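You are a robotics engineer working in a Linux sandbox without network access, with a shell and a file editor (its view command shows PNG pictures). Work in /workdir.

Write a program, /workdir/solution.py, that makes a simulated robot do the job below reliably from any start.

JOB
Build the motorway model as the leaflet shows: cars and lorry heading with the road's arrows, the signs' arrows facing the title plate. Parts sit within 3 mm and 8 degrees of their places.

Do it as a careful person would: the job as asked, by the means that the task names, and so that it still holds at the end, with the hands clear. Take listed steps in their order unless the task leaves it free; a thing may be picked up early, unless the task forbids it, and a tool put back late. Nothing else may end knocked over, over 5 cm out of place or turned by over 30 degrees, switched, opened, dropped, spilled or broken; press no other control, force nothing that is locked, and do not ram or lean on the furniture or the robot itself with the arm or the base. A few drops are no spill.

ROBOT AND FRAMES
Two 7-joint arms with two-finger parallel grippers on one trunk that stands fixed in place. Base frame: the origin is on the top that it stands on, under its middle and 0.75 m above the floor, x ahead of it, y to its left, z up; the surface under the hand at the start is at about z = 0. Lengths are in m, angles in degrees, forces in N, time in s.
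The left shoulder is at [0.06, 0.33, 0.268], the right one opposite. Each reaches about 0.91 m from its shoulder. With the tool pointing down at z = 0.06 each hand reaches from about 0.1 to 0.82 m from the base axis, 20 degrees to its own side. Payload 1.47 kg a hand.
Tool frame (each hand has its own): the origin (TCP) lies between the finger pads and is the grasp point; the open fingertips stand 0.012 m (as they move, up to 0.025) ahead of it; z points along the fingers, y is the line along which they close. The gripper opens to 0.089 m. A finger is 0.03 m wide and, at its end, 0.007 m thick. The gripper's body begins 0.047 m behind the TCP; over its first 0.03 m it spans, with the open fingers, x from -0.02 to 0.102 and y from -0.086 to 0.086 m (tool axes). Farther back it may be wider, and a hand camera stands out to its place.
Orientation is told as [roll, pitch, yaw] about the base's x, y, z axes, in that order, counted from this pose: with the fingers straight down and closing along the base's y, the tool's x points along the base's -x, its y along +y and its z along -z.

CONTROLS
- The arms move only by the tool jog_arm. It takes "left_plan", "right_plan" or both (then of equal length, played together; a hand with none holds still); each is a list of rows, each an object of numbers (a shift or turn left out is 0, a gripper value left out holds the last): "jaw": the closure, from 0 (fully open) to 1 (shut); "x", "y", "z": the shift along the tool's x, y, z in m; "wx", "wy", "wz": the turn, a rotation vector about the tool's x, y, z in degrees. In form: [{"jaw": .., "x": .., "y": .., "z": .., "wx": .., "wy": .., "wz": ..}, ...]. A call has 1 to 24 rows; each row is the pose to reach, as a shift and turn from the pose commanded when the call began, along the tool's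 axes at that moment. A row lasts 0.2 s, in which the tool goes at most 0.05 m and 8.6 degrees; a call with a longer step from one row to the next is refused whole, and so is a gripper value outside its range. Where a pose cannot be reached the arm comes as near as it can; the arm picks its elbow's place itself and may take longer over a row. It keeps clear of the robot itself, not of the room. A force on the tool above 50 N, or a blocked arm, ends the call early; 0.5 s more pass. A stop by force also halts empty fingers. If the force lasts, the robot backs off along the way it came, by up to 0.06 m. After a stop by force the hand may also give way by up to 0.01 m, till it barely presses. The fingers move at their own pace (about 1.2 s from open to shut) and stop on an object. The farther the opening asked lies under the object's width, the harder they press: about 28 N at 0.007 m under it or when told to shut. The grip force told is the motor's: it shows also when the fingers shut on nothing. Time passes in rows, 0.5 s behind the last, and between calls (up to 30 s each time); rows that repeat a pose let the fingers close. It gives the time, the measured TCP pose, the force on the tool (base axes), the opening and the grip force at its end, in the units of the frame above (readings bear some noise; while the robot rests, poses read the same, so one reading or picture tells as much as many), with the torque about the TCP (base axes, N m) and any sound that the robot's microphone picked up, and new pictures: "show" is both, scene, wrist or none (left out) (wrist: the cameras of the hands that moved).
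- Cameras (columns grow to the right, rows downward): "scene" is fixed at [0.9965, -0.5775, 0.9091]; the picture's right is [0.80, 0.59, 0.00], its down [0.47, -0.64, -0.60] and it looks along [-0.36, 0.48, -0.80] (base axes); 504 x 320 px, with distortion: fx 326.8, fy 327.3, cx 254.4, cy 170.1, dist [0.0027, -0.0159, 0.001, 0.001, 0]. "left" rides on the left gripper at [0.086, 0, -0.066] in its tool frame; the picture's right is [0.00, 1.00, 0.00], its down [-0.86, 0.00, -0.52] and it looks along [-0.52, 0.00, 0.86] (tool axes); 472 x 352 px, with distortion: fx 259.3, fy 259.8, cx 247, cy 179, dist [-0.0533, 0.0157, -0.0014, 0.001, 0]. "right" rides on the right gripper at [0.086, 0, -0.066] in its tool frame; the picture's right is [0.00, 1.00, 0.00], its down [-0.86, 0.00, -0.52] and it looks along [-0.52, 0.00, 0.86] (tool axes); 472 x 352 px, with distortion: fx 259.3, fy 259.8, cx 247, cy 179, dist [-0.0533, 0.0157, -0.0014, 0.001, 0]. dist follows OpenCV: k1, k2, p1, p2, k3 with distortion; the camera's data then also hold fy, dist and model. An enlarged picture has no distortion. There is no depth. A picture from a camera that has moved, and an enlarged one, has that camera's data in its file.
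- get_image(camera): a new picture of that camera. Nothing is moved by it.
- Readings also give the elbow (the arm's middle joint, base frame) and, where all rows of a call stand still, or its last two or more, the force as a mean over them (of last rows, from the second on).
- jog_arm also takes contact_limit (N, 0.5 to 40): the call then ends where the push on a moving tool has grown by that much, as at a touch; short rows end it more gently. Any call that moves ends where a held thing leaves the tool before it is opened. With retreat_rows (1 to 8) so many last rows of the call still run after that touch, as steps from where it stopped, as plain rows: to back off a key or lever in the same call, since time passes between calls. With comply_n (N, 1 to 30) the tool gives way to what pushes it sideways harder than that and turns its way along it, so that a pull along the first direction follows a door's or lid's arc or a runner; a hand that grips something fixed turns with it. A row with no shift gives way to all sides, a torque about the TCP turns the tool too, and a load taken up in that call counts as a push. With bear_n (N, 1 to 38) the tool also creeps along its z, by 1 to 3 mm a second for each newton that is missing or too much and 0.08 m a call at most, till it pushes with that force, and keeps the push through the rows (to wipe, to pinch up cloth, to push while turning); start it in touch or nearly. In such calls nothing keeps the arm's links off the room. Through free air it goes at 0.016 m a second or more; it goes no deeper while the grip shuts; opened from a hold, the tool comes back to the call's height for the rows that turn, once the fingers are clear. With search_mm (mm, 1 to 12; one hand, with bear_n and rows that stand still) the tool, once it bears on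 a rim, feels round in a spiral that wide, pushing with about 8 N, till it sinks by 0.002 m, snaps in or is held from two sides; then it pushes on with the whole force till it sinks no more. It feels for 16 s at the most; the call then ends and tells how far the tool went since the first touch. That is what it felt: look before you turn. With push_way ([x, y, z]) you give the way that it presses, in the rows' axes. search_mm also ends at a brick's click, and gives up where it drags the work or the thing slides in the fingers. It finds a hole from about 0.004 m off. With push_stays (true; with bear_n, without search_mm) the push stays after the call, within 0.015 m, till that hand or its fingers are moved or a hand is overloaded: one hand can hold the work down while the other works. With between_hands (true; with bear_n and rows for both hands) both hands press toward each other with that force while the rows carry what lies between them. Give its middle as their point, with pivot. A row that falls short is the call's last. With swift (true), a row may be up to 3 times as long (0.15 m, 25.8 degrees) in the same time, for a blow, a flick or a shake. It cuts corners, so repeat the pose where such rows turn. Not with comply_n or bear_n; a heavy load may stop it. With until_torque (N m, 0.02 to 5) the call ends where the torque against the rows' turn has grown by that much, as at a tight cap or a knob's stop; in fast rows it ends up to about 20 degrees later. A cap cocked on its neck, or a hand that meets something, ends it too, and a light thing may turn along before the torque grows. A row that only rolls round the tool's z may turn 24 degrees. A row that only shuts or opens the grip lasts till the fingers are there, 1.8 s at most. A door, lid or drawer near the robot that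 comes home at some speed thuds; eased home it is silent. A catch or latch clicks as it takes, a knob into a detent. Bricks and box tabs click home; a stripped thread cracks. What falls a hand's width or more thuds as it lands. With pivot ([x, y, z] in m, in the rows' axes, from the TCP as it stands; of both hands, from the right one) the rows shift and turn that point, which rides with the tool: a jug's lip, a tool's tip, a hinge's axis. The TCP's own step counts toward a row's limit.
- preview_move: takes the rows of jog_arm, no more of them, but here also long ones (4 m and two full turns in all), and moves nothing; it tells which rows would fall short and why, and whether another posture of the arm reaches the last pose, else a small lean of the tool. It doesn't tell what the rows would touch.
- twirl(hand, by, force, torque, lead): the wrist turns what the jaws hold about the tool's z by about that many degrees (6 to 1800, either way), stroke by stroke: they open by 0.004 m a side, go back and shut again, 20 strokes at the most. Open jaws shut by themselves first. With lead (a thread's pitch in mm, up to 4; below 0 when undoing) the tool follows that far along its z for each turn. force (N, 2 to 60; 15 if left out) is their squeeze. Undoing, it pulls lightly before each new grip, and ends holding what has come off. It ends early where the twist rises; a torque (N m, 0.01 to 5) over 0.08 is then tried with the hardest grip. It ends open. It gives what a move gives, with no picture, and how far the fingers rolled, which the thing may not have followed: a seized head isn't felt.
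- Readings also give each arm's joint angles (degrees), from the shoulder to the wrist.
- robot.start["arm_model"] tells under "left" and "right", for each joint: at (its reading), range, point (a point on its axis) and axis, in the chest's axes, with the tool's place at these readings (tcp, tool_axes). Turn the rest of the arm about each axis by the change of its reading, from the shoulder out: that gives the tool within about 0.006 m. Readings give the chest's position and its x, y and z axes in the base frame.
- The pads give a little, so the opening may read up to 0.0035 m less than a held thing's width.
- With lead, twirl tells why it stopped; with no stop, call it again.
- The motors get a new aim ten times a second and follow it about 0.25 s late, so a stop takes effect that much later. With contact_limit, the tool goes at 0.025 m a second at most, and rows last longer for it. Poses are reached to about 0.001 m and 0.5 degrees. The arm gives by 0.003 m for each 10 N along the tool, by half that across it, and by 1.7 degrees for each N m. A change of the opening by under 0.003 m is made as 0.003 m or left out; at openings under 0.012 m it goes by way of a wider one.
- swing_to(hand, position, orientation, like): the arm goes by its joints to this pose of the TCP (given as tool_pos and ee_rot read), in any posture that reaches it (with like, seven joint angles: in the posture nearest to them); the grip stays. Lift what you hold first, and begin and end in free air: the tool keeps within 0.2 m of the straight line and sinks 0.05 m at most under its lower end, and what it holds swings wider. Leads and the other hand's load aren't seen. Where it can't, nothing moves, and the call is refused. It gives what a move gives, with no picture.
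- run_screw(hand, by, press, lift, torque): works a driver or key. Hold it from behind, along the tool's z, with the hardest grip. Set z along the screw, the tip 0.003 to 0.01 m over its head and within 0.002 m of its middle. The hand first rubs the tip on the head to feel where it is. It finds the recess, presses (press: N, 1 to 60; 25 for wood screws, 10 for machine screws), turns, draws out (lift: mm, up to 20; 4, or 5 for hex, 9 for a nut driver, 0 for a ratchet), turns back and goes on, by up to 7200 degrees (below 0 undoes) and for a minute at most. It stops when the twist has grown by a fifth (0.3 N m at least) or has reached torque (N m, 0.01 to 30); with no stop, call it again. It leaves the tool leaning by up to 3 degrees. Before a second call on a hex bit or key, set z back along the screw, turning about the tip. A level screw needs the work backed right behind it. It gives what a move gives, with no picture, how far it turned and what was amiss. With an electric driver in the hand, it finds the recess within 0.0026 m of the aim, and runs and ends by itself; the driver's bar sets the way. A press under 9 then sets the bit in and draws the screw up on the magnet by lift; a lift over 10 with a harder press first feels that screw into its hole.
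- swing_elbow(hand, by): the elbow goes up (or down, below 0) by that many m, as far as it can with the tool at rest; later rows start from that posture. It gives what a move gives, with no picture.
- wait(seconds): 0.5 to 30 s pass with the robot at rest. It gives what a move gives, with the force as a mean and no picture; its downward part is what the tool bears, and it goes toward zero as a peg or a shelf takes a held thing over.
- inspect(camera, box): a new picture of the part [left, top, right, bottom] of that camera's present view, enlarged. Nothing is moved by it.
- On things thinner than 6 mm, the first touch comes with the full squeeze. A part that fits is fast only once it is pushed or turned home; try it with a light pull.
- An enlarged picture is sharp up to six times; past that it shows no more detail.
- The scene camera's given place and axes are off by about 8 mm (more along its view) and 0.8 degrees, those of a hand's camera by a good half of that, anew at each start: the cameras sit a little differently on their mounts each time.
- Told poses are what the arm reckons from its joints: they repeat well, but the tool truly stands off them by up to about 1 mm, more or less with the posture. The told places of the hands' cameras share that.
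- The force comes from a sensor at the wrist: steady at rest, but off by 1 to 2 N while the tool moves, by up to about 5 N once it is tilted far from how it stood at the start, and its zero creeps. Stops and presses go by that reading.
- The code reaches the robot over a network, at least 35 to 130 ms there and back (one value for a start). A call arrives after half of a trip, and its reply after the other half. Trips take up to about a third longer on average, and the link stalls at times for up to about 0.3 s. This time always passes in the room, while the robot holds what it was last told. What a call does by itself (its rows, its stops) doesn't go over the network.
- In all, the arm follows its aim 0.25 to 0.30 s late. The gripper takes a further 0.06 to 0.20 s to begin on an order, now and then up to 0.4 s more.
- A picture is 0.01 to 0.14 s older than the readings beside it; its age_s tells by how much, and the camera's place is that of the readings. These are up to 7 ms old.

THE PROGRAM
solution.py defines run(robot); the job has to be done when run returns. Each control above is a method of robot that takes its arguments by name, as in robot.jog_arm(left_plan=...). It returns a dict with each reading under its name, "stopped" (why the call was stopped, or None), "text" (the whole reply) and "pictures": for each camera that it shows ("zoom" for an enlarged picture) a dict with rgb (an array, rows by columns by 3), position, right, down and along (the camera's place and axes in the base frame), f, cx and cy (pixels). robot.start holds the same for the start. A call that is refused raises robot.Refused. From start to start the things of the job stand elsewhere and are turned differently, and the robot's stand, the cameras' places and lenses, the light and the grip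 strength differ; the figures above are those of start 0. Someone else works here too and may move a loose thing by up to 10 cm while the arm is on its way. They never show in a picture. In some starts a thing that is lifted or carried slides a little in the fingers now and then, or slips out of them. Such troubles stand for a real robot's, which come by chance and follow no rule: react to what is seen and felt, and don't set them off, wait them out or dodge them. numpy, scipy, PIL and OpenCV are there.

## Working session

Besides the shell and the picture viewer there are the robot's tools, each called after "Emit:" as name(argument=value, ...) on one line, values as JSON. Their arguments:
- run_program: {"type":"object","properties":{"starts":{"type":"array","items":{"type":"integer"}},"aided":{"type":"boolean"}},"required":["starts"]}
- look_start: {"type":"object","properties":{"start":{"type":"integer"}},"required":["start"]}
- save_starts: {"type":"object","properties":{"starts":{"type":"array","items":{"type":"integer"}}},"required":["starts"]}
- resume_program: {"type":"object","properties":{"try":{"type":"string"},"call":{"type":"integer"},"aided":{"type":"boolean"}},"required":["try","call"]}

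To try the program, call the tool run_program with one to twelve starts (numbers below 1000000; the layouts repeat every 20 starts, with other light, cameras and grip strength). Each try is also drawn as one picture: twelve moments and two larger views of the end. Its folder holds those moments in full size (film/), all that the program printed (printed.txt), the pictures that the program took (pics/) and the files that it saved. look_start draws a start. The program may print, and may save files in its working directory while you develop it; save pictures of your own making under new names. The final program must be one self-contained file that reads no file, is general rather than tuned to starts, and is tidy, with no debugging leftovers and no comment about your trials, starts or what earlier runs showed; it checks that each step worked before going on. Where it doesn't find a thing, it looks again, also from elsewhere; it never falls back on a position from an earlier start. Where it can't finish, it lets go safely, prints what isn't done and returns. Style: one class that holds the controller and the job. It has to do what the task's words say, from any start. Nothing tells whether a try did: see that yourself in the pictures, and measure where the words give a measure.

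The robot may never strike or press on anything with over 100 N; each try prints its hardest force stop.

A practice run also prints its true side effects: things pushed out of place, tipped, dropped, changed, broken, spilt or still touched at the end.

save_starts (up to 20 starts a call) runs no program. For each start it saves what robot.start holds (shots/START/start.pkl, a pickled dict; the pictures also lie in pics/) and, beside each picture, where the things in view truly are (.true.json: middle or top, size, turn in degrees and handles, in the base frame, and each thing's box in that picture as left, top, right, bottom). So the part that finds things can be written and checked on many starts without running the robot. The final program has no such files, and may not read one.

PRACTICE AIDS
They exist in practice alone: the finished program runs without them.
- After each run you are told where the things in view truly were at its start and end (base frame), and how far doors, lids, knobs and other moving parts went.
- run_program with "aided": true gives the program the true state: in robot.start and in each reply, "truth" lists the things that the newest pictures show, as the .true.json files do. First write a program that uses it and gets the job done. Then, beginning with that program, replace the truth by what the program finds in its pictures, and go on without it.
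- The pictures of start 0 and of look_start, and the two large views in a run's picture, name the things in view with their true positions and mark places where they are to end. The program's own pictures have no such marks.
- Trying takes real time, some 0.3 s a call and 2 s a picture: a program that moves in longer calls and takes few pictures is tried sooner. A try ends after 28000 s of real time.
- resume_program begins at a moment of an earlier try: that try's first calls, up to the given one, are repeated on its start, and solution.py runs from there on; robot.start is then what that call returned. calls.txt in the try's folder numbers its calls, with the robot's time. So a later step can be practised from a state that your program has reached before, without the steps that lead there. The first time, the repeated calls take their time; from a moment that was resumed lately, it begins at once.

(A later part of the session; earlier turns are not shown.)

```bash
cd /workdir && sed -n 520,1014p src/f_builder.py
```

```text
        slope = np.hstack([np.eye(6)] + [-lever * (arm is view.arm) for arm in self.arms])
        noise = np.linalg.inv(found.weights + np.eye(6)) + lever @ doubt(0.5, 0.05) @ lever.T
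        error = offset(self.base.pose, found.pose)
        spread = slope @ self.covariance @ slope.T + noise
        if error @ np.linalg.solve(spread, error) > 60 or self.covariance[2, 2] > MM ** 2:
            self.set_base(levelled(self.base.rest, found.pose))
            self.covariance[:6], self.covariance[:, :6] = 0, 0
            self.covariance[:6, :6] = doubt((30, 30, 0.2), (0.02, 0.02, 5))
            if view.arm.sightings < SIGHTINGS:
                own = 6 + 6 * HANDS.index(view.arm.name)
                self.covariance[own:own + 6, own:own + 6] += doubt(6, 0.6)
                view.arm.sightings = 0
            error, spread = offset(self.base.pose, found.pose), slope @ self.covariance @ slope.T + noise
        view.arm.sightings += 1
        gain = np.linalg.solve(spread, slope @ self.covariance).T
        self.covariance -= gain @ spread @ gain.T
        steps = (gain @ error).reshape(3, 6)
        self.set_base(nudged(self.base.pose, steps[0]))
        for arm, step in zip(self.arms, steps[1:]):
            arm.lens = nudged(arm.lens, step)
        for older in self.views:
            older.pose = older.tool @ older.arm.mount @ older.arm.lens

    # ------------------------------------------------------------ finding the parts

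    def bench_spots(self, parts, step):
        """Points on the floor where some missing parts may be."""
        spots = carry(self.mat.pose, grid((-0.05, 0, 0), (0.3, 0.66), step))
        spots[:, 2] = self.floor(spots)
        likely = np.zeros(len(spots), bool)
        for part in parts:
            if part.last is None:
                likely |= (spots[:, 2] < BASE_TOP) | (part.searches > 3)
            else:
                distance = np.linalg.norm(spots[:, :2] - middle_of(part.shape, part.last)[:2], axis=1)
                likely |= distance < SEARCH_REACH[part.searches]
        return spots[likely & (box_gap(carry(inverse(self.leaflet.pose), spots), LEAFLET_BULK) > 0)]

    def survey(self, spots):
        """New views that show each spot, and those near the mat twice, as far as the arms get them."""
        first, looks = self.pictures, np.zeros(len(spots), int)
        near = self.off_mat(spots) < 0.09
        earlier = np.array([view.tool for view in self.views])[:, None]
        for arm in sorted(self.arms, key=lambda arm: arm.parked):
            own = spots[:, 1] * arm.points[0, 1] >= 0
            if len(spots) < 200:
                own[:] = own.mean() >= 0.5
            if not own.any():
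                continue
            self.open_to(arm, FULL_OPENING)
            targets = spots[own][np.unique(np.floor(spots[own] / 0.07), axis=0, return_index=True)[1]]
            tools = viewpoints(targets, 0.35, (0, 14, 28), 30)
            costs, joints = self.effort(arm, tools)
            tools, joints, costs = (values[np.isfinite(costs)] for values in (tools, joints, costs))
            costs += 2 * (np.linalg.norm(earlier[..., :3, :] - tools[:, :3], axis=(2, 3)) < 0.1).any(0)
            shown = in_survey_view(carry(inverse(tools @ arm.mount), spots))
            while len(tools):
                gains = shown @ (own * ((looks == 0) * (1.5 + 1.5 * near) + (looks == 1) * near))
                best = np.argmax(gains / (2 + costs + 0.2 * np.abs(joints - arm.joints).max(1)))
                if gains[best] < min(30, 0.4 * own.sum()):
                    break
                if self.attempt(self.travel, arm, tools[best]):
                    looks += sees(self.staged(self.picture(arm, 1.3)), spots + 0.02 * UP, 20)[0]
                shown[apart(tools[best], tools)[0] < 0.05] = False
        return [view for view in self.views if view.number >= first]

    def find_missing(self, place):
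        """Searches ever more widely for parts that are not on the map, longest for one that is
        needed for this place."""
        while True:
            lacking = all(part.name != place.name for part in self.loose())
            parts = [part for part in self.missing() if part.searches < (
                len(SEARCH_REACH) if lacking and part.name == place.name else 4)]
            if not parts:
                break
            views = self.survey(self.bench_spots(parts, 0.03))
            if all(part.last is None and part.pose is None for part in self.parts):
                views = self.views
                self.fit_mat([shift(y=y) for y in (0, 0.04, -0.04, 0.08, -0.08)])
            if views:
                self.find(parts, views)
            for part in parts:
                part.searches += part.pose is None
                part.fallen |= part.searches >= (2 if part.last is not None else 4)
                if part.searches == 4:
                    part.kind.mirages.clear()
        if lacking:
            raise RuntimeError(f"no {place.name} is to be found")

    def find(self, parts, views):
        """Puts those of the missing parts on the map that the views show. The white car, which
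        looks like much else, is sought when the rest is known."""
        bare = [with_blockers(view, view.blockers + [(self.leaflet.shape, self.leaflet.pose)])
                for view in views]
        names = dict.fromkeys(part.name for part in parts)
        for last in (False, True):
            kinds = [[part for part in parts if part.name == name]
                     for name in names if (name == "white car") == last]
            finds = [(found, wanted) for wanted in kinds for found in self.candidates(wanted, bare)]
            finds.sort(key=lambda find: -find[0].score - 0.04 * find[0].pose[2, 2])
            for found, wanted in finds:
                part = next((part for part in wanted if part.pose is None), None)
                if (part and found.score > FOUND - 0.03 * max(part.searches - 2, 0) and found.share > 0.4
                        and not any(clash(part.shape, found.pose, other.shape, other.pose)
                                    for other in self.standing())):
                    part.pose, part.sure, part.since = found.pose, False, views[0].number

    def weigh(self, part, guess, views):
        """The fit of a part near a guess. It scores less where it leans on the edges of the base or
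        the mat, lies far from the mat, or has turned out to be a mirage before."""
        views = showing(part.shape, guess, views)
        found = self.refine(part, guess, views)
        if found.score > 0.2:
            background = [(self.base.pegged, self.base.pose), (self.mat.shape, self.mat.pose)]
            found.score = min(found.score, appraise(part.shape, found.pose, views, background).score + 0.04)
        middle = middle_of(part.shape, found.pose)
        found.score -= np.interp(self.off_mat(middle[None])[0], (0.06, 0.15), (0, 0.12))
        found.score -= 0.15 * sum(np.linalg.norm(spot - middle) < 0.012 for spot in part.kind.mirages)
        return found

    def candidates(self, parts, views):
        """Fits for some missing parts of one kind. One that has fallen may lean any way."""
        part, spots = parts[0], self.bench_spots(parts, SEARCH_STEP)
        kind, free = part.kind, np.ones(len(spots), bool)
        for other in self.standing():
            free &= box_gap(carry(inverse(other.pose), spots), other.shape.box) > 3 * MM
        guesses = likely_poses(kind.shape, zip(kind.rests, kind.sweeps), spots[free], views, 12 + 6 * len(parts))
        guesses += [other.last for other in parts if other.last is not None]
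        finds = [self.weigh(part, guess, views) for guess in guesses]
        if any(other.fallen for other in parts) and all(found.score < CERTAIN + 0.1 for found in finds):
            for guess in likely_poses(kind.shape, product(kind.tumbles, [360]), spots, views, 24):
                rough = best_fit(kind.shape, [guess], showing(kind.shape, guess, views), 6, 12, (5, 4, 3, 2))
                finds.append(self.weigh(part, rough.pose, views))
                finds[-1].score -= 0.06
        return finds

    def tipped(self, kind, pose):
        """Poses near a given one in which a part lies across the nearest edge of the mat."""
        edges = self.mat.pose @ turn("z", (0, 90, 180, 270))
        edges = edges @ frame(np.tile(self.mat.shape.size[:2] / 2, 2)[:, None] * [1, 0, 0])
        edge = edges[middle_of(kind.shape, inverse(edges) @ pose)[:, 0].argmax()]
        tips = edge @ turn("y", np.arange(0, 28, 0.25)) @ inverse(edge)
        flat, about = laid(kind, pose, MAT_TOP), frame(middle_of(kind.shape, pose))
        poses = []
        for inward, angle in ((0, 0), (0.003, 0), (0, 7), (0, -7)):
            ways = tips @ frame(-inward * edge[:3, 0]) @ about @ turn("z", angle) @ inverse(about) @ flat
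            poses.append(ways[np.abs(carry(ways, kind.shape.corners)[..., 2].min(1)).argmin()])
        return poses

    def refine(self, part, guess, views):
        """The best fit of a part near a guess; one in which it rests on its floor is preferred."""
        free = best_fit(part.shape, [guess], views, (4, 4, 1.5), (5, 5, 10), (3, 2, 1.2, 0.7, 0.5))
        if free.score < 0.15:
            return free
        ground = carry(free.pose, part.shape.corners)[:, None] + grid(0, 0.004, 0.004)
        levels = np.unique(self.floor(ground))[::-1]
        guesses = [laid(part.kind, free.pose, level) for level in levels]
        if len(levels) > 1 and levels[0] == MAT_TOP and free.score > 0.22:
            guesses += self.tipped(part.kind, free.pose)
        firmness = 0.3 if len(levels) == 1 else 1.0
        rested = best_fit(part.shape, guesses, views, (4, 4, firmness), (firmness, firmness, 10),
                          (3, 1.8, 1, 0.6, 0.5))
        return rested if rested.score > free.score - 0.08 else free

    def recheck(self, part, view):
        """Finds a loose part anew in a close view, and raises an error if it is not where it was."""
        found = self.weigh(part, part.pose, [self.staged(view, part)])
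        before, sure = part.pose, part.sure
        if found.score > CERTAIN:
            part.pose = found.pose
        else:
            self.take_off_map(part)
            self.find([part], [view])
            if part.pose is None and found.score > FOUND:
                part.pose = found.pose
        if part.pose is None:
            part.kind.mirages.append(middle_of(part.shape, before))
            raise InterruptedError(f"the {part.name} is not to be seen where it was")
        distance, angle = apart(before @ part.kind.turns, part.pose)
        if distance.min() > 0.012 or angle.min() > 35:
            raise InterruptedError(f"the {part.name} does not lie as it did")
        part.pose, part.sure = part.pose @ inverse(part.kind.turns[angle.argmin()]), sure

    def review(self, view, but=None):
        """Doubts the parts that the view should show well and does not."""
        for part in self.standing(but):
            if np.linalg.norm(middle_of(part.shape, part.pose) - view.pose[:3, 3]) < 0.36:
                views = [self.staged(view, part)]
                found = best_fit(part.shape, [part.pose], views, 2, 3, (2, 1, 0.6))
                gone = found.share > 0.75 and found.score < 0.17
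                if part.place and (gone or mark_sighting(part.kind, found.pose, views) < 0):
                    part.sure = False
                elif gone:
                    print(f"A {part.name} has left its place.")
                    self.take_off_map(part)

    def identify(self, part):
        """Settles which way round a part lies, where its outline leaves that open. One that lies
        off the mat, among other things, has to be seen from two sides."""
        for looks_left in (4, 3, 2, 1, 0):
            recent = [view for view in self.views if view.number >= part.since]
            views = [self.staged(view, part) for view in showing(part.shape, part.pose, recent)]
            ways = [self.refine(part, part.pose @ way, views) for way in part.kind.alike]
            ways, normals = open_ways(part.kind, ways, views)
            off_mat = self.off_mat(middle_of(part.shape, part.pose)[None]) > 0.03
            if ways[0].share < (1.2 if off_mat else 0.3):
                normals = normals or [UP]
            if not (normals and looks_left):
                break
            if self.attempt(self.look_at, part, normals):
                self.recheck(part, self.views[-1])
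        part.pose, part.sure = ways[0].pose, True

    # ------------------------------------------------------------ planning

    def best_move(self, arm, part, goals, surcharges, limit=np.inf):
        """The cheapest way for an arm to bring a part to one of some poses, if it costs less
        than the limit."""
        best = Record(cost=limit, arm=None)
        holding = arm.load is part
        for grips in [arm.grips] if holding else grips_of(part.kind):
            boxes = gripper(grips.width, grips.opened, STAND_OFF)
            picks = grips.costs + (0 if holding else
                                   rough_cost(arm, part.shape, part.pose[None], grips, 40)[0] + arm.parked)
            puts = rough_cost(arm, part.shape, goals, grips, 30) + surcharges[:, None]
            rough = picks + puts.min(0)
            for batch in np.array_split(np.argsort(rough)[:1500], 15):
                batch = batch[rough[batch] < best.cost]
                if not len(batch):
                    break
                cost, joints = np.zeros(1), arm.joints[None]
                if not holding:
                    tools = part.pose @ grips.poses[batch]
                    cost, joints = self.hardship(arm, tools, boxes, MARGIN, part, DRAW_BACK)
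                totals = puts[:, batch] + picks[batch] + cost + 0.08 * np.abs(joints - arm.joints).max(1)
                pairs = np.argsort(totals, axis=None)[:200]
                goal, grip = np.unravel_index(pairs[totals.flat[pairs] < best.cost], totals.shape)
                if len(goal):
                    tools = goals[goal] @ grips.poses[batch[grip]]
                    cost, final = self.hardship(arm, tools, boxes, MARGIN, part, DRAW_BACK)
                    cost += totals[goal, grip] + 0.08 * np.abs(final - joints[grip]).max(1)
                    k = cost.argmin()
                    if cost[k] < best.cost:
                        best = Record(cost=cost[k], arm=arm, part=part, goal=goals[goal[k]], place=None,
                                      grip=grips.poses[batch[grip[k]]], width=grips.width,
                                      opened=grips.opened)
        return best

    def plan(self, place):
        """The move of a part to its place; or to a better place to take it from; or of a part
        that is in the way."""
        holder = self.holder()
        arms = [holder] if holder else self.arms
        parts = [holder.load] if holder else [part for part in self.loose() if part.name == place.name]
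        best = Record(cost=np.inf, arm=None)
        for part, arm in product(parts, arms):
            if part.name == place.name and not (holder and holder.regrip):
                goals = self.base.pose @ place.pose @ part.kind.turns
                move = self.best_move(arm, part, goals, np.zeros(len(goals)), best.cost)
                if move.arm:
                    best, best.place = move, place
        for part in parts:
            if best.cost > 6 + 10 * part.stagings:
                move = self.plan_rest(arms, part, best.cost, 4 + 10 * part.stagings)
                best = move if move.arm else best
        if parts and not best.arm and not holder:
            for other in sorted(self.loose(), key=lambda other: apart(other.pose, parts[0].pose)[0]):
                if not best.arm and not other.stagings and apart(other.pose, parts[0].pose)[0] < 0.2:
                    best = self.plan_rest(arms, other)
        return best

    def free_spots(self, arm, part):
        """The three best spots on the mat for an arm to put a part down, with their costs."""
        radius = np.linalg.norm(part.shape.size[:2]) / 2
        spots = carry(self.mat.pose, grid(0, self.mat.shape.size[:2] / 2 - min(radius + 0.01, 0.05), 0.02))
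        gap = np.min([box_gap(carry(inverse(thing.pose), spots + 0.01 * UP), thing.shape.box)
                      for thing in (self.base, *self.standing(part))], axis=0)
        costs = np.where(gap > radius + 0.008, 3 * shortfall(gap / (radius + 0.045)), np.inf)
        for shoulder in (arm.points[0], min(self.arms, key=self.base_distance).points[0]):
            costs += ((np.linalg.norm((spots - shoulder)[:, :2], axis=1) - 0.48) / 0.2) ** 4
        for _ in range(3):
            best = costs.argmin()
            yield spots[best], costs[best]
            costs[np.linalg.norm(spots - spots[best], axis=1) < 0.06] = np.inf

    def plan_rest(self, arms, part, limit=np.inf, surcharge=0.0):
        """The cheapest move of a part to a free spot: upright, or else so that it can be gripped by
        its sides, with its top towards the arm that is to take it next; in any case not as it lies now."""
        rests = (turn("z", np.arange(0, 360, 30))[:, None] @ part.kind.stands).reshape(-1, 4, 4)
        sides = np.concatenate([part.kind.turns[:, :3, "xy".index(hold[0])]
                                for hold in part.kind.holds if hold[0] != "z"])
        awkward = np.abs(rests[:, 2, :3] @ sides.T).min(1) > 0.9
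        shoulder = min(self.arms, key=self.base_distance).points[0]
        best = Record(cost=limit, arm=None)
        for arm in arms:
            for spot, cost in self.free_spots(arm, part):
                goals, tops = frame(spot) @ rests, rests[:, :3, 2]
                worse = np.select([tops[:, 2] > 0.99, tops[:, 2] > 0.5, tops[:, 2] < -0.6], [0, 2, 40],
                                  14 + 20 * awkward - 3 * tops @ unit((shoulder - spot) * [1, 1, 0]))
                if part.pose is not None:
                    worse += 30 * ((apart(part.pose, goals)[0] < 0.1) & (tops @ part.pose[:3, 2] > 0.8))
                    worse += 8 * part.stagings * (tops[:, 2] < min(part.pose[2, 2] + 0.3, 0.5))
                move = self.best_move(arm, part, goals, worse + cost + surcharge, best.cost)
                best = move if move.arm else best
        return best

    # ------------------------------------------------------------ handling

    def pick(self, move):
        arm, part = move.arm, move.part
        self.open_to(arm, move.opened)
        self.travel(arm, part.pose @ stand_off(part.shape, move.grip), part.pose @ move.grip)
        view = self.picture(arm, 1.25)
        self.recheck(part, view)
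        self.review(view, part)
        above, tool = part.pose @ stand_off(part.shape, move.grip), part.pose @ move.grip
        boxes = gripper(move.width, move.opened, STAND_OFF)
        leeway = np.array([tool, shift(z=1.2 * MM) @ tool])
        if self.hardship(arm, leeway, boxes, MARGIN, part, near=arm.joints)[0].min() > move.cost + 4:
            arm.failures.append(tool)
            raise InterruptedError(f"the {part.name} needs another grip")
        stopped = self.jog(arm, [above, tool], contact_limit=6)
        if stopped and apart(arm.pose, tool)[0] < 2.5 * MM:
            stopped = None
        if not stopped:
            self.read(self.play(arm, [{"jaw": 1.0}]))
        if stopped or not -4.5 * MM < arm.opening - move.width < 3 * MM:
            trouble = stopped or f"the fingers shut to {arm.opening / MM:.0f} mm"
            arm.failures.append(tool)
            if arm.opening < MM:
                part.kind.mirages.append(middle_of(part.shape, part.pose))
            self.open_to(arm, max(move.opened, arm.opening + 0.006 * (not stopped)))
            self.jog(arm, [above])
            self.recheck(part, self.picture(arm, 1.25))
            raise InterruptedError(f"no grip on the {part.name}: {trouble}")
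        arm.load, arm.held, arm.regrip, part.fallen = part, inverse(move.grip), False, False
        arm.grips = Record(width=move.width, opened=move.opened, poses=move.grip[None], costs=np.zeros(1))
        self.take_off_map(part)

    def check_load(self, arm, view):
        """Sees how the part sits in the fingers, and raises an error if it has left them. One that
        has slid far is to be set down and gripped anew."""
        part = arm.load
        found = fit_in_hand(part.shape, arm, [with_blockers(view, view.blockers[:1])])
        if arm.opening < arm.grips.width - 5 * MM or found.score < 0.2 and arm.opening < 5 * MM:
            arm.load, part.last, part.fallen = None, arm.pose @ arm.held, True
            raise InterruptedError(f"the {part.name} has slipped out of the fingers")
        far = np.greater(apart(arm.pose @ arm.held, found.pose), (0.009, 16)).any()
        arm.regrip |= (far or found.score < 0.2) and part.stagings < 3
        arm.held = inverse(arm.pose) @ found.pose
        arm.grips.poses = inverse(arm.held)[None]
        view.blockers[1:] = [(part.shape, found.pose)]

    def check_base(self, view):
        """The base's pose in a close view; if it has been moved, it is sought and an error raised."""
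        shape, views, spreads = self.base.pegged, [self.staged(view)], (2.5, 1.5, 0.8, 0.5, 0.3)
        found = best_fit(shape, [self.base.pose], views, (2, 2, 0.6), (0.1, 0.1, 0.5), spreads)
        if found.support < 0.75:
            guesses = [found.pose, *(self.base.pose @ frame(grid(0, 0.01, 0.01)))]
            found = best_fit(shape, guesses, views, (10, 10, 0.6), (0.1, 0.1, 3), (7, 4, *spreads))
        if found.support < 0.55:
            self.sight_base(view.arm)
            raise InterruptedError("the base was not where it had been")
        self.set_base(levelled(self.base.rest, found.pose))
        return found.pose

    def line_up(self, move):
        """Holds the part over the goal of a move; returns the tool's pose for it to be there."""
        arm, part, goal = move.arm, move.part, move.goal
        above, on_base = shift(z=part.kind.peg_height + HOVER), inverse(self.base.pose) @ goal
        tool = goal @ inverse(arm.held)
        if np.greater(apart(arm.pose, above @ tool), (0.02, 10)).any():
            self.travel(arm, above @ tool, tool)
        for _ in range(3):
            view = self.picture(arm)
            self.check_load(arm, view)
            if move.place and arm.regrip:
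                raise InterruptedError(f"the {part.name} does not sit in the fingers as it should")
            if move.place:
                goal = self.check_base(view) @ on_base
                move.goal = self.base.pose @ on_base
            tool = goal @ inverse(arm.held)
            if np.less(apart(arm.pose, above @ tool), (0.004, 3)).all():
                break
            boxes = gripper(arm.grips.width, arm.grips.opened, STAND_OFF)
            if np.isinf(self.hardship(arm, tool[None], boxes, MARGIN, part, near=arm.joints)[0][0]):
                raise InterruptedError(f"the {part.name} has slid too far in the fingers")
            self.jog(arm, [above @ tool])
        return tool

    def lower(self, arm, tool, height):
        """Brings the tool down on a pose, gently from a height on, till it touches; tells how far
        above the pose that is."""
        self.jog(arm, [shift(z=height) @ tool])
        self.jog(arm, [shift(z=-6 * MM) @ tool], 1.5 * MM, contact_limit=5)
        return arm.pose[2, 3] - tool[2, 3]

    def let_go(self, arm):
        """Opens the fingers and draws the hand back; returns a view of the part."""
        part = arm.load
        self.open_to(arm, arm.grips.opened)
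        part.pose, part.since, arm.load = arm.pose @ arm.held, self.pictures, None
        self.jog(arm, [part.pose @ stand_off(part.shape, inverse(arm.held))])
        return self.picture(arm, 1.25)

    def put_in_place(self, move):
        """Puts the held part on its peg and presses it home. As feeling round for the peg may drag
        the base, that is kept for later attempts. A part that touches too early has slid along
        the camera's line of sight, which no picture shows. One that ends high is left in doubt."""
        arm, part, peg = move.arm, move.part, move.part.kind.peg_height
        for search in ({}, {"search_mm": 3}, {"search_mm": 5}) if part.stagings else ({}, {}, {}):
            tool = self.line_up(move)
            height = self.lower(arm, tool, peg + HOVER)
            if 1.5 * MM < height < peg + 5 * MM:
                down = (-UP @ arm.pose[:3, :3]).tolist()
                self.read(self.play(arm, [{}] * 10, bear_n=PRESS, push_way=down, **search))
                arm.aim, height = arm.pose, arm.pose[2, 3] - tool[2, 3]
            if height < SEATED:
                break
            sight = tool[:3, :3] @ (middle_of(part.shape, arm.held) - CAMERA)
            slide = frame(sight / min(sight[2], -0.05) * -max(height - peg, 0))
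            arm.held = inverse(tool) @ slide @ tool @ arm.held
            self.jog(arm, [shift(z=max(height, peg) + HOVER) @ tool])
        else:
            arm.regrip = True
            raise InterruptedError(f"the {part.name} does not go onto its peg")
        view = self.let_go(arm)
        part.pose, part.place, part.sure, move.place.part = move.goal, move.place, False, part
        part.sure = self.sits(part, view) and height < SEATED / 2
        self.review(view, part)

    def put_down(self, move):
        """Sets the held part down on the mat, where it is to be gripped anew."""
        arm, part = move.arm, move.part
        self.lower(arm, self.line_up(move), HOVER)
        part.stagings, part.sure = part.stagings + 1, part.sure and not arm.regrip
        view = self.let_go(arm)
        if 0.5 < abs(move.goal[2, 2]) < 0.99:
            part.pose, part.sure = laid(part.kind, move.goal, MAT_TOP), False
        self.recheck(part, view)
        self.review(view, part)

    def put_aside(self, arm):
        """Sets the held part down on a free spot, just as it hangs."""
        part, (spot, _) = arm.load, next(self.free_spots(arm, arm.load))
        turned = turn("z", np.arange(0, 360, 15)) @ frame(axes=(arm.pose @ arm.held)[:3, :3])
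        tools = np.array([frame(spot) @ resting(part.shape, way) for way in turned]) @ inverse(arm.held)
        high = shift(z=OVER_PARTS + 0.02) @ tools
        best = self.easiest([arm], high, np.zeros(len(high)))[1]
        self.travel(arm, high[best], tools[best])
        self.lower(arm, tools[best], HOVER)
        self.let_go(arm)
        self.take_off_map(part)

    # ------------------------------------------------------------ checking the model

    def sits(self, part, view):
        """Whether a close view shows a placed part down on its peg and the right way round."""
        goal = self.check_base(view) @ inverse(self.base.pose) @ part.pose
        views = [self.staged(view, part)]
        home = best_fit(part.shape, [goal], views, 0.5, (0.4, 0.4, 2), (1.5, 1, 0.6, 0.4))
        others = [shift(z=part.kind.peg_height) @ goal, *(goal @ turn("z", (0, 180)))]
        other = best_fit(part.shape, others, views, 3, 4, (3, 2, 1.2, 0.7, 0.4))
        best = other if other.score > home.score + 0.08 else home
        distance, angle = apart(goal @ part.kind.turns, best.pose)
        return (best.score > FOUND - 0.06 and distance.min() < 2.8 * MM and angle.min() < 7
                and mark_sighting(part.kind, best.pose, views) >= 0)

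    def check_seat(self, part):
        """Looks again at a placed part that is in doubt. If it does not sit, it counts as loose;
        one that carries others has to sit."""
        carries = any(other.place and other.pose[2, 3] > part.pose[2, 3] + MM
                      and overlap(part.shape, part.pose, other.shape, other.pose) > 0
                      for other in self.standing(part))
        front = part.kind.mark and part.pose[:3, :3] @ part.kind.mark.normal
        sides = turn("z", range(0, 360, 45))[:, :3, 0]
        part.sure = True
        normals = [front] if part.kind.mark and front[2] > -0.5 else sides
        if not (carries or any(self.sits(part, self.look_at(part, normals)) for _ in range(2))):
            print(f"The {part.name} does not sit in its place.")
            part.place.part, part.place, part.sure, part.since = None, None, False, self.pictures - 2
            self.recheck(part, self.views[-1])

    def look_model_over(self):
        """Sees from both ends of the road that every part is still in its place."""
        for side, target in ((1, (0, 0, 0.03)), (-1, (0, 0.05, 0.07))):
            tools = viewpoints(carry(self.base.pose, np.array([target])), 0.28, (30, 45, 55))
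            eyes = (inverse(self.base.pose) @ tools @ shift(*CAMERA))[:, :3, 3]
            view = self.look(self.arms, tools, -15 * side * eyes[:, 1], 1.15)
            self.check_base(view)
            self.review(view)


def run(robot):
    Builder(robot).run()
```

```bash
cd /workdir && cat src/a_geom.py src/b_shapes.py
```

```text
"""Builds the motorway model of the leaflet with two arms.

Every part has a model of convex solids. Parts are found by matching these models to the
pictures of the hand cameras; grips and paths are chosen by testing a model of the gripper
against them. Lengths are in metres, except in the tables of shapes, which are in millimetres.
"""
from functools import lru_cache
from itertools import product
from types import SimpleNamespace as Record

import cv2
import numpy as np
from scipy.spatial import ConvexHull, cKDTree
from scipy.spatial.transform import Rotation

MM = 1e-3
HANDS = ("left", "right")
RIDGE = 2  # marks a thin line, which is matched by its middle
HIDDEN = 3  # marks a patch of colour whose border is not matched
UP = np.array([0.0, 0.0, 1.0])


# ---------------------------------------------------------------- poses (4 x 4 matrices)

def unit(v):
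    return v / np.maximum(np.linalg.norm(v, axis=-1, keepdims=True), 1e-12)


def frame(place=(0, 0, 0), axes=np.eye(3)):
    place, axes = np.asarray(place, float), np.asarray(axes, float)
    pose = np.zeros(np.broadcast_shapes(place.shape[:-1], axes.shape[:-2]) + (4, 4))
    pose[..., :3, :3], pose[..., :3, 3], pose[..., 3, 3] = axes, place, 1
    return pose


def shift(x=0.0, y=0.0, z=0.0):
    return frame((x, y, z))


def turn(axis, degrees):
    """Poses turned about x, y or z by one angle or many."""
    vector = np.multiply.outer(np.radians(degrees), np.eye(3)["xyz".index(axis)])
    return frame(axes=Rotation.from_rotvec(vector).as_matrix())


def inverse(pose):
    axes = np.swapaxes(pose[..., :3, :3], -1, -2)
    return frame(-(axes @ pose[..., :3, 3:])[..., 0], axes)


def carry(pose, points):
    return points @ np.swapaxes(pose[..., :3, :3], -1, -2) + pose[..., None, :3, 3]


def nudged(pose, step):
    """The pose shifted and turned along its own axes by (x, y, z, rotation vector)."""
    return pose @ frame(step[..., :3], Rotation.from_rotvec(step[..., 3:]).as_matrix())


def offset(start, end):
    """The step that nudges one pose into another."""
    between = inverse(start) @ end
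    turned = Rotation.from_matrix(between[..., :3, :3]).as_rotvec()
    return np.concatenate([between[..., :3, 3], turned], -1)


def adjoint(pose):
    """Maps a step along the axes of a pose to the same step along its parent's axes."""
    axes = pose[:3, :3]
    return np.block([[axes, np.cross(pose[:3, 3], axes.T).T], [np.zeros((3, 3)), axes]])


def doubt(millimetres, degrees):
    """The covariance of a pose with these spreads along and about the axes."""
    return np.diag(np.r_[np.ones(3) * millimetres * MM, np.radians(np.ones(3) * degrees)] ** 2)


def trust(millimetres, degrees, pose):
    """Weights of a guessed pose with these spreads along and about its parent's axes."""
    turned = adjoint(frame(axes=pose[:3, :3]))
    return turned.T @ np.linalg.inv(doubt(millimetres, degrees)) @ turned


def apart(start, end):
    """The distance and the angle (degrees) between poses."""
    step = offset(start, end)
    return np.linalg.norm(step[..., :3], axis=-1), np.degrees(np.linalg.norm(step[..., 3:], axis=-1))


def heading(pose):
    return np.degrees(np.arctan2(pose[..., 1, 0], pose[..., 0, 0]))


def grid(centre, reach, step):
    """Level points a step apart that reach so far along x and y from the centre."""
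    x, y = (np.arange(-(r // step), r // step + 1) * step for r in np.ones(2) * reach)
    return np.stack(np.meshgrid(x, y, 0), -1).reshape(-1, 3) + centre


# ---------------------------------------------------------------- shapes (millimetres)

def solid(colour, corners, rounding=0.0):
    """The hull of the corners, swollen by the rounding."""
    return Record(colour=colour, corners=np.array(corners, float) * MM, rounding=rounding * MM)


def block(colour, x, y, z, rounding=0.0):
    """A box; each extent is a range or a width about zero."""
    spans = [(-s / 2, s / 2) if np.isscalar(s) else s for s in (x, y, z)]
    return solid(colour, list(product(*[(a + rounding, b - rounding) for a, b in spans])), rounding)


def lathe(colour, profile, sides=16, at=(0, 0)):
    angles = np.arange(sides) * 2 * np.pi / sides
    return solid(colour, [(at[0] + r * np.cos(a), at[1] + r * np.sin(a), z)
                          for r, z in profile for a in angles])


def rod(colour, start, end, radius):
    across = np.linalg.svd(np.subtract(end, start)[None])[2][1:] * 0.01
    return solid(colour, [np.add(p, s * a) for p in (start, end) for a in across for s in (1, -1)],
                 radius)


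def peg(colour, x, y, z, width, length, height, chamfer=1.4, taper=2.5):
    levels = [(0, 0), (0, height - taper), (chamfer, height)]
    return solid(colour, [(x + i * (width / 2 - c), y + j * (length / 2 - c), z + h)
                          for c, h in levels for i in (1, -1) for j in (1, -1)])


def patch(colour, normal, level, corners, brighter=0):
    """A flat mark on the face with that normal ("+x", "-z", ...); it may be known to be
    brighter (1) or darker (-1) than what lies round it."""
    axis = "xyz".index(normal[1])
    return Record(colour=colour, brighter=brighter, normal=np.eye(3)[axis] * int(normal[0] + "1"),
                  corners=np.insert(np.array(corners, float), axis, level, 1) * MM)


def oblong(u, v, width, height):
    return [(u + i * width / 2, v + j * height / 2) for i, j in ((-1, -1), (1, -1), (1, 1), (-1, 1))]


def disc(u, v, radius):
    return [(u + radius * np.cos(a), v + radius * np.sin(a)) for a in np.arange(10) * np.pi / 5]


def inside(planes, points, margin=0.0):
    return (points @ planes[:, :3].T + planes[:, 3]).max(-1) < margin


def hull_edges(body, hull):
    """The edges of a solid with the normals of the two faces that meet there."""
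    for face, others in enumerate(hull.neighbors):
        for corner, other in enumerate(others):
            one, two = hull.equations[[face, other], :3]
            if face < other and one @ two < 0.9999:
                start, end = body.corners[np.delete(hull.simplices[face], corner)]
                sharp = one @ two < 0.85 and body.rounding < 1.1 * MM
                yield start, end, one, two, unit(one + two), body.rounding, sharp, 0


def patch_edges(mark):
    following = np.roll(mark.corners, -1, 0)
    sense = 1 if np.cross(mark.corners, following).sum(0) @ mark.normal >= 0 else -1
    for start, end in zip(mark.corners, following[:1] if len(following) == 2 else following):
        out = sense * unit(np.cross(end - start, mark.normal))
        yield start, end, mark.normal, mark.normal, out, 0.0, True, mark.brighter


def skin(body, hull, spacing):
    """Evenly spread points on a solid, with their normals."""
    corners = body.corners[hull.simplices]
    sides = corners[:, 1:] - corners[:, :1]
    area = np.linalg.norm(np.cross(sides[:, 0], sides[:, 1]), axis=1) / 2
    weight = area + body.rounding * np.linalg.norm(sides, axis=2).max(1) / 2
    index = np.arange(max(int(weight.sum() / spacing ** 2), 4)) + 0.5
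    face = np.searchsorted(np.cumsum(weight) / weight.sum(), index / len(index))
    mix = index[:, None] * [0.754878, 0.569840] % 1
    mix = np.where(mix.sum(1, keepdims=True) > 1, 1 - mix, mix)
    normals = hull.equations[face, :3]
    return corners[face, 0] + (mix[..., None] * sides[face]).sum(1) + body.rounding * normals, normals


def build(solids, marks=(), spacing=1.5, grain=2.5, slack=0.7):
    """Samples the edges of a shape at that spacing and its faces at that grain. The true edges
    may lie off them by the slack."""
    hulls = [ConvexHull(body.corners) for body in solids]
    planes = [np.unique(hull.equations.round(7), axis=0) - [0, 0, 0, body.rounding]
              for body, hull in zip(solids, hulls)]
    edges = [(k, *edge) for k, pair in enumerate(zip(solids, hulls)) for edge in hull_edges(*pair)]
    edges += [(-1, *edge) for mark in marks if mark.brighter != HIDDEN for edge in patch_edges(mark)]
    owner, start, end, one, two, out, rounding, sharp, brighter = map(np.array, zip(*edges))
    counts = np.round(np.linalg.norm(end - start, axis=1) / (spacing * MM) + 0.1).astype(int)
    edge = np.repeat(np.arange(len(edges)), counts)
    part_way = np.concatenate([(np.arange(n) + 0.5) / max(n, 1) for n in counts])[:, None]
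    points, normals, colours = [], [], []
    for k, (body, hull) in enumerate(zip(solids, hulls)):
        spots, facing = skin(body, hull, grain * MM)
        bare = np.ones(len(spots), bool)
        for other in planes[:k] + planes[k + 1:]:
            bare &= ~inside(other, spots + 0.2 * MM * facing)
        paint = np.full(len(spots), body.colour, dtype="U8")
        for mark in (m for m in marks if len(m.corners) > 2):
            flat = np.abs(mark.normal) < 0.5
            border = (mark.corners[:, flat] / MM).astype(np.float32)
            near = (facing @ mark.normal > 0.9) & (np.abs((spots - mark.corners[0]) @ mark.normal) < MM)
            for i in np.flatnonzero(near):
                if cv2.pointPolygonTest(border, tuple(spots[i, flat] / MM), False) > 0:
                    paint[i] = mark.colour
        points.append(spots[bare]), normals.append(facing[bare]), colours.append(paint[bare])
    corners = np.concatenate([body.corners + body.rounding * way for body in solids
                              for way in np.r_[np.eye(3), -np.eye(3)]])
    samples = start[edge] + part_way * (end - start)[edge]
    cloud = np.concatenate([samples + (rounding[:, None] * out)[edge], *points])
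    return Record(
        planes=planes, corners=corners[ConvexHull(corners).vertices],
        box=np.array([[corners.min(0), corners.max(0)]]), size=np.ptp(corners, axis=0),
        middle=(corners.min(0) + corners.max(0)) / 2, slack=slack * MM,
        cloud=cloud[np.unique(np.floor(cloud / (4 * MM)), axis=0, return_index=True)[1]],
        skin=np.concatenate(points), normals=np.concatenate(normals), paint=np.concatenate(colours),
        points=samples, along=unit(end - start)[edge], one=one[edge], two=two[edge], out=out[edge],
        rounding=rounding[edge], sharp=sharp[edge], brighter=brighter[edge], owner=owner[edge])


def middle_of(shape, pose):
    return carry(pose, shape.middle[None])[..., 0, :]


def resting(shape, turned):
    """The turned shape on the plane z = 0, its middle over the origin."""
    x, y, _ = middle_of(shape, turned)
    return shift(-x, -y, -carry(turned, shape.corners)[:, 2].min()) @ turned


def box_gap(points, boxes):
    """The distance of points from the nearest of some boxes, each given by two corners."""
    points, nearest = np.moveaxis(points, -1, 0).astype(np.float32, order="C"), np.inf
    for low, high in boxes.astype(np.float32):
        nearest = np.minimum(nearest, sum((p - p.clip(a, b)) ** 2 for p, a, b in zip(points, low, high)))
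    return np.sqrt(nearest)


# ---------------------------------------------------------------- the kit

# The leaflet's steps: each part's name, its place on the base (mm) and its turn there.
STEPS = [
    [("hedge", 0, y, 0, 0) for y in (96, 0, -96)],
    [("white car", -68, 35, 0, 180), ("yellow car", -68, -50, 0, 180), ("red car", 34, -45, 0, 0)],
    [("lorry", 68, 30, 0, 0)],
    [("container", 68, 16, 12, 0)],
    [("tree", x, y, 0, 0) for x, y in ((-110, -8), (-110, -98), (110, -70))],
    [("post", x, 100, 0, 0) for x in (110, -110)],
    [("beam", 0, 100, 64, 0)],
    [("blue sign", -66, 100, 82, 0), ("green sign", 0, 100, 82, 0), ("orange sign", 66, 100, 82, 0)],
    [("lamp", 0, y, 0, 0) for y in (48, -48)],
]
SIDES = ((1, "+x"), (-1, "-x"))


def car(colour):
    cabin = [(s * 7.7, y, z) for s in (1, -1)
             for y, z in ((9.65, 10.8), (-20.3, 10.8), (3.2, 16), (-18.25, 16))]
    return build([block(colour, 18, 44, (0, 10.8), 1.4), solid("dark", cabin),
                  block(colour, 16.3, (-18.25, 3.2), (16, 17), 0.3)],
                 [patch("dark", side, s * 9.1, disc(y, 3.75, 3.75), -1)
                  for s, side in SIDES for y in (13.5, -13.5)])


def lorry():
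    windows = [patch("dark", side, s * 12.3, oblong(38.6, 26.9, 9.5, 8), -1) for s, side in SIDES]
    return build([block("dark", 24, 92, (0, 12)), block("red", 24.2, (23, 46), (12, 36), 2.5),
                  peg("dark", 0, -14, 12, 6, 16, 8)],
                 windows + [patch("dark", "+y", 46.2, oblong(0, 27.3, 21, 9), -1)])


def tree():
    crown = [(17.2 * np.cos(a), 39.8 + 17 * np.sin(a)) for a in np.radians(np.arange(-75, 76, 30))]
    return build([lathe("brown", [(9.6, 0), (9.6, 8), (8.8, 9.6), (3.6, 14)]),
                  rod("brown", (0, 0, 12), (0, 0, 28), 3), lathe("green", crown, 12)], slack=1.2)


def post():
    return build([block("grey", 22, 22, (0, 13), 1), block("grey", 12, 12, (11, 64), 1),
                  peg("grey", 0, 0, 64, 6, 6, 11, 1.2, 2)])


def beam():
    nodes = [(x, 17 if k % 2 else 1.4) for k, x in enumerate(np.linspace(-118.5, 118.5, 17))]
    braces = [patch("grey", side, s * 8, nodes[k:k + 2], RIDGE)
              for s, side in ((1, "+y"), (-1, "-y")) for k in range(16)]
    rails = [patch("grey", "+z", 18, [(-118, y), (118, y)], RIDGE) for y in (7.2, -7.2)]
    holes = [patch("dark", side, z, oblong(x, 0, 6.7, 6.7), -1)
             for side, z in (("+z", 18), ("-z", 0)) for x in (110, -110)]
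    pegs = [peg("grey", x, 0, 18, 14.2, 6.2, 8) for x in (-66, 0, 66)]
    return build([block("grey", 238, 16.1, (0, 18))] + pegs, braces + rails + holes, 2, 3, 1.0)


def sign(colour):
    return build([block("grey", 28, 15, (0, 12), 0.4), block(colour, 50, 3, (12, 44), 0.4)])


def lamp():
    arms = [rod("grey", (0, 0, 76), (x, 0, 88), 1.25) for x in (20, -20)]
    heads = [block("grey", x, 4.1, (87.5, 90), 0.8) for x in ((19.4, 29), (-29, -19.4))]
    return build([block("grey", 15, 15, (0, 14.7), 0.4), rod("grey", (0, 0, 13), (0, 0, 77), 1.8)]
                 + arms + heads, grain=2)


def base_pegs():
    return [lathe("grey", [(3, 0), (3, 5), (1.6, 8)], 12, (x, y)) if name == "tree" else
            peg("grey", x, y, 0, *((7, 7) if name in ("post", "lamp") else (6, 16)), 8)
            for step in STEPS for name, x, y, z, _ in step if z == 0]


def model_base(pegs):
    """The origin is the middle of its top; the title plate is on the side towards -y."""
    arrow = [(-2, -13.1), (2, -13.1), (2, 1.8), (6.8, 1.8), (0, 15.6), (-6.8, 1.8), (-2, 1.8)]
    marks = [patch("road", "+z", 0, oblong(x, 0, 77, 260), HIDDEN) for x in (49.5, -49.5)]
    for s in (1, -1):
        marks += [patch("white", "+z", 0, [(s * x, -128), (s * x, 128)], RIDGE) for x in (14, 86)]
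        marks += [patch("white", "+z", 0, [(s * 50, y - 7), (s * 50, y + 7)], RIDGE)
                  for y in range(121, -120, -34)]
        marks += [patch("white", "+z", 0, [(s * x + u, y + s * v) for u, v in arrow], 1)
                  for x, y in ((32, 100), (32, -100), (68, 105), (68, -105))]
    return build([block("grass", 260, 260, (-16, 0))] + pegs, marks, 2, 8)


def work_mat():
    return build([block("mat", 320, 880, (-6, 0))], (), 8, 20)


def leaflet():
    """The origin is the middle of the board's lower edge; y runs up its face."""
    lines = [[(x, 7), (x, 272)] for x in (-203, -102, 0, 102, 203)]
    lines += [[(-203, y), (203, y)] for y in (7, 95, 184, 272)]
    return build([block("white", 420, (0, 302), (-4, 0))],
                 [patch("dark", "+z", 0, line, -RIDGE) for line in lines]
                 + [patch("road", "+z", 0, oblong(152.5, 45, 69, 70), -1)], 6, 15)


def kind(shape, folds, lying, holds, alike=(), mark=None, tips=(), peg_height=8):
    """A kind of part.

    folds: how many ways round it fits its place (12 for a round one).
    lying: the turns by which it may lie, besides standing.
    holds: for each pair of faces to grip, the axis across them, their distance, their extents
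        along the other two axes, and a cost.
    alike: turns that leave its outline much the same.
    mark: a face, its level and a line across what tells the turns apart: a socket or an arrow.
    tips: an axis and the angles at which it may be let go leaning, to fall upright or on its side."""
    about = frame(shape.middle)
    turns = turn("z", np.arange(folds) * 360 / folds)
    rests = [resting(shape, turn(*way)) for way in [("z", 0), *lying]]
    alike = [about @ turn(*way) @ inverse(about) for way in [("z", 0), *alike]]
    stands = np.array([rest @ way for rest in rests for way in alike])
    stands = [*stands[np.unique(stands[:, 2, :3].round() + 0, axis=0, return_index=True)[1]],
              *(turn(tips[0], side * angle) for side in (1, -1) for angle in tips[1:])]
    tumbles = [resting(shape, turn("y", tilt) @ turn("z", spin))
               for tilt in np.arange(22, min(max(angle for _, angle in lying) + 45, 180), 22)
               for spin in np.arange(0, 359 / folds, 24 / np.sin(np.radians(tilt)))]
    return Record(
        shape=shape, folds=folds, turns=turns, holds=holds, rests=rests, tumbles=tumbles, alike=alike,
        ups=np.array([(rest @ way)[2, :3] for rest in rests for way in [*turns, *alike]]),
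        sweeps=[360 // folds * (folds < 12)] + [360] * len(lying),
        stands=np.array([resting(shape, way) for way in stands]),
        mark=mark and patch("dark", *mark), peg_height=peg_height * MM, grips=None,
        mirages=[])  # where a closer look did not bear out a find


def laid(kind, pose, level):
    """The nearest pose in which a part rests on a floor at this level."""
    up = pose[:3, :3] @ kind.ups[np.argmax(kind.ups @ pose[2, :3])]
    righting = Rotation.from_rotvec(unit(np.cross(up, UP)) * np.arccos(min(up[2], 1)))
    x, y, _ = middle_of(kind.shape, pose)
    return shift(x, y, level) @ resting(kind.shape, frame(axes=righting.as_matrix()) @ pose)


def kit():
    sides = [("y", 90), ("y", -90), ("y", 180)]
    socket = ("-z", 0, [(0, -21), (0, 21)])
    kinds = {
        "hedge": kind(build([block("green", 16, 56, (0, 16), 2)]), 2, sides[::2],
                      [("x", 16, (-20, 20), (2, 14), 0), ("y", 56, (-6, 6), (2, 14), 2),
                       ("z", 16, (-6, 6), (-20, 20), 0.5)],
                      sides, socket, ("y", 32, 122)),
        "lorry": kind(lorry(), 1, sides[:2] + [("x", 160), ("x", -90)],
                      [("x", 24, (-20, 30), (0, 12), 0), ("x", 24, (25, 44), (12, 34), 0),
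                       ("z", 36, (-10, 10), (25, 44), 1)], tips=("y", 32)),
        "container": kind(build([block("azure", 23.1, 61, (0, 25.9))]), 2, sides[::2] + [("x", 90)],
                          [("x", 23, (-20, 20), (0, 26), 0), ("y", 61, (-11, 11), (0, 26), 1.5),
                           ("z", 26, (-11, 11), (-20, 20), 0.5)],
                          sides, socket, ("y", 32, 122)),
        "tree": kind(tree(), 12, [("y", 78)], [("x", 34, (-4, 4), (36, 44), 0)]),
        "post": kind(post(), 4, [("y", 96)],
                     [("x", 12, (-5, 5), (16, 62), 0), ("z", 75, (-2, 2), (-2, 2), 2)]),
        "beam": kind(beam(), 2, [("x", 90)],
                     [("y", 15.4, (-45, 45), (0, 18), 0), ("z", 18, (12, 54), (-7, 7), 2),
                      ("x", 14.2, (-3, 3), (18, 25), 2)],
                     tips=("x", 32), peg_height=11),
        "lamp": kind(lamp(), 2, [("x", 93)],
                     [("y", 3.6, (-1, 1), (48, 86), 0), ("x", 3.6, (-1, 1), (20, 70), 1),
                      ("x", 15, (-7, 7), (0, 14), 1)]),
    }
    for colour in ("white", "yellow", "red"):
        kinds[colour + " car"] = kind(
            car(colour), 1, sides,
            [("x", 18, (-18, 18), (1.4, 9.4), 0), ("y", 44, (-7, 7), (1.4, 9.4), 2),
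             ("z", 17, (-7, 7), (-17, 2), 1)],
            [("z", 180), ("y", 180), ("x", 180)], tips=("y", 32, 122))
    for name, colour in (("blue", "blue"), ("green", "teal"), ("orange", "orange")):
        kinds[name + " sign"] = kind(
            sign(colour), 1, [("x", 100.6)],
            [("y", 3, (-20, 20), (15, 43), 0), ("x", 50, (-1, 1), (13, 43), 1.5)],
            [("z", 180)], ("-y", -1.5, [(-20, 28), (20, 28)]), ("x", 13))
    return kinds
```

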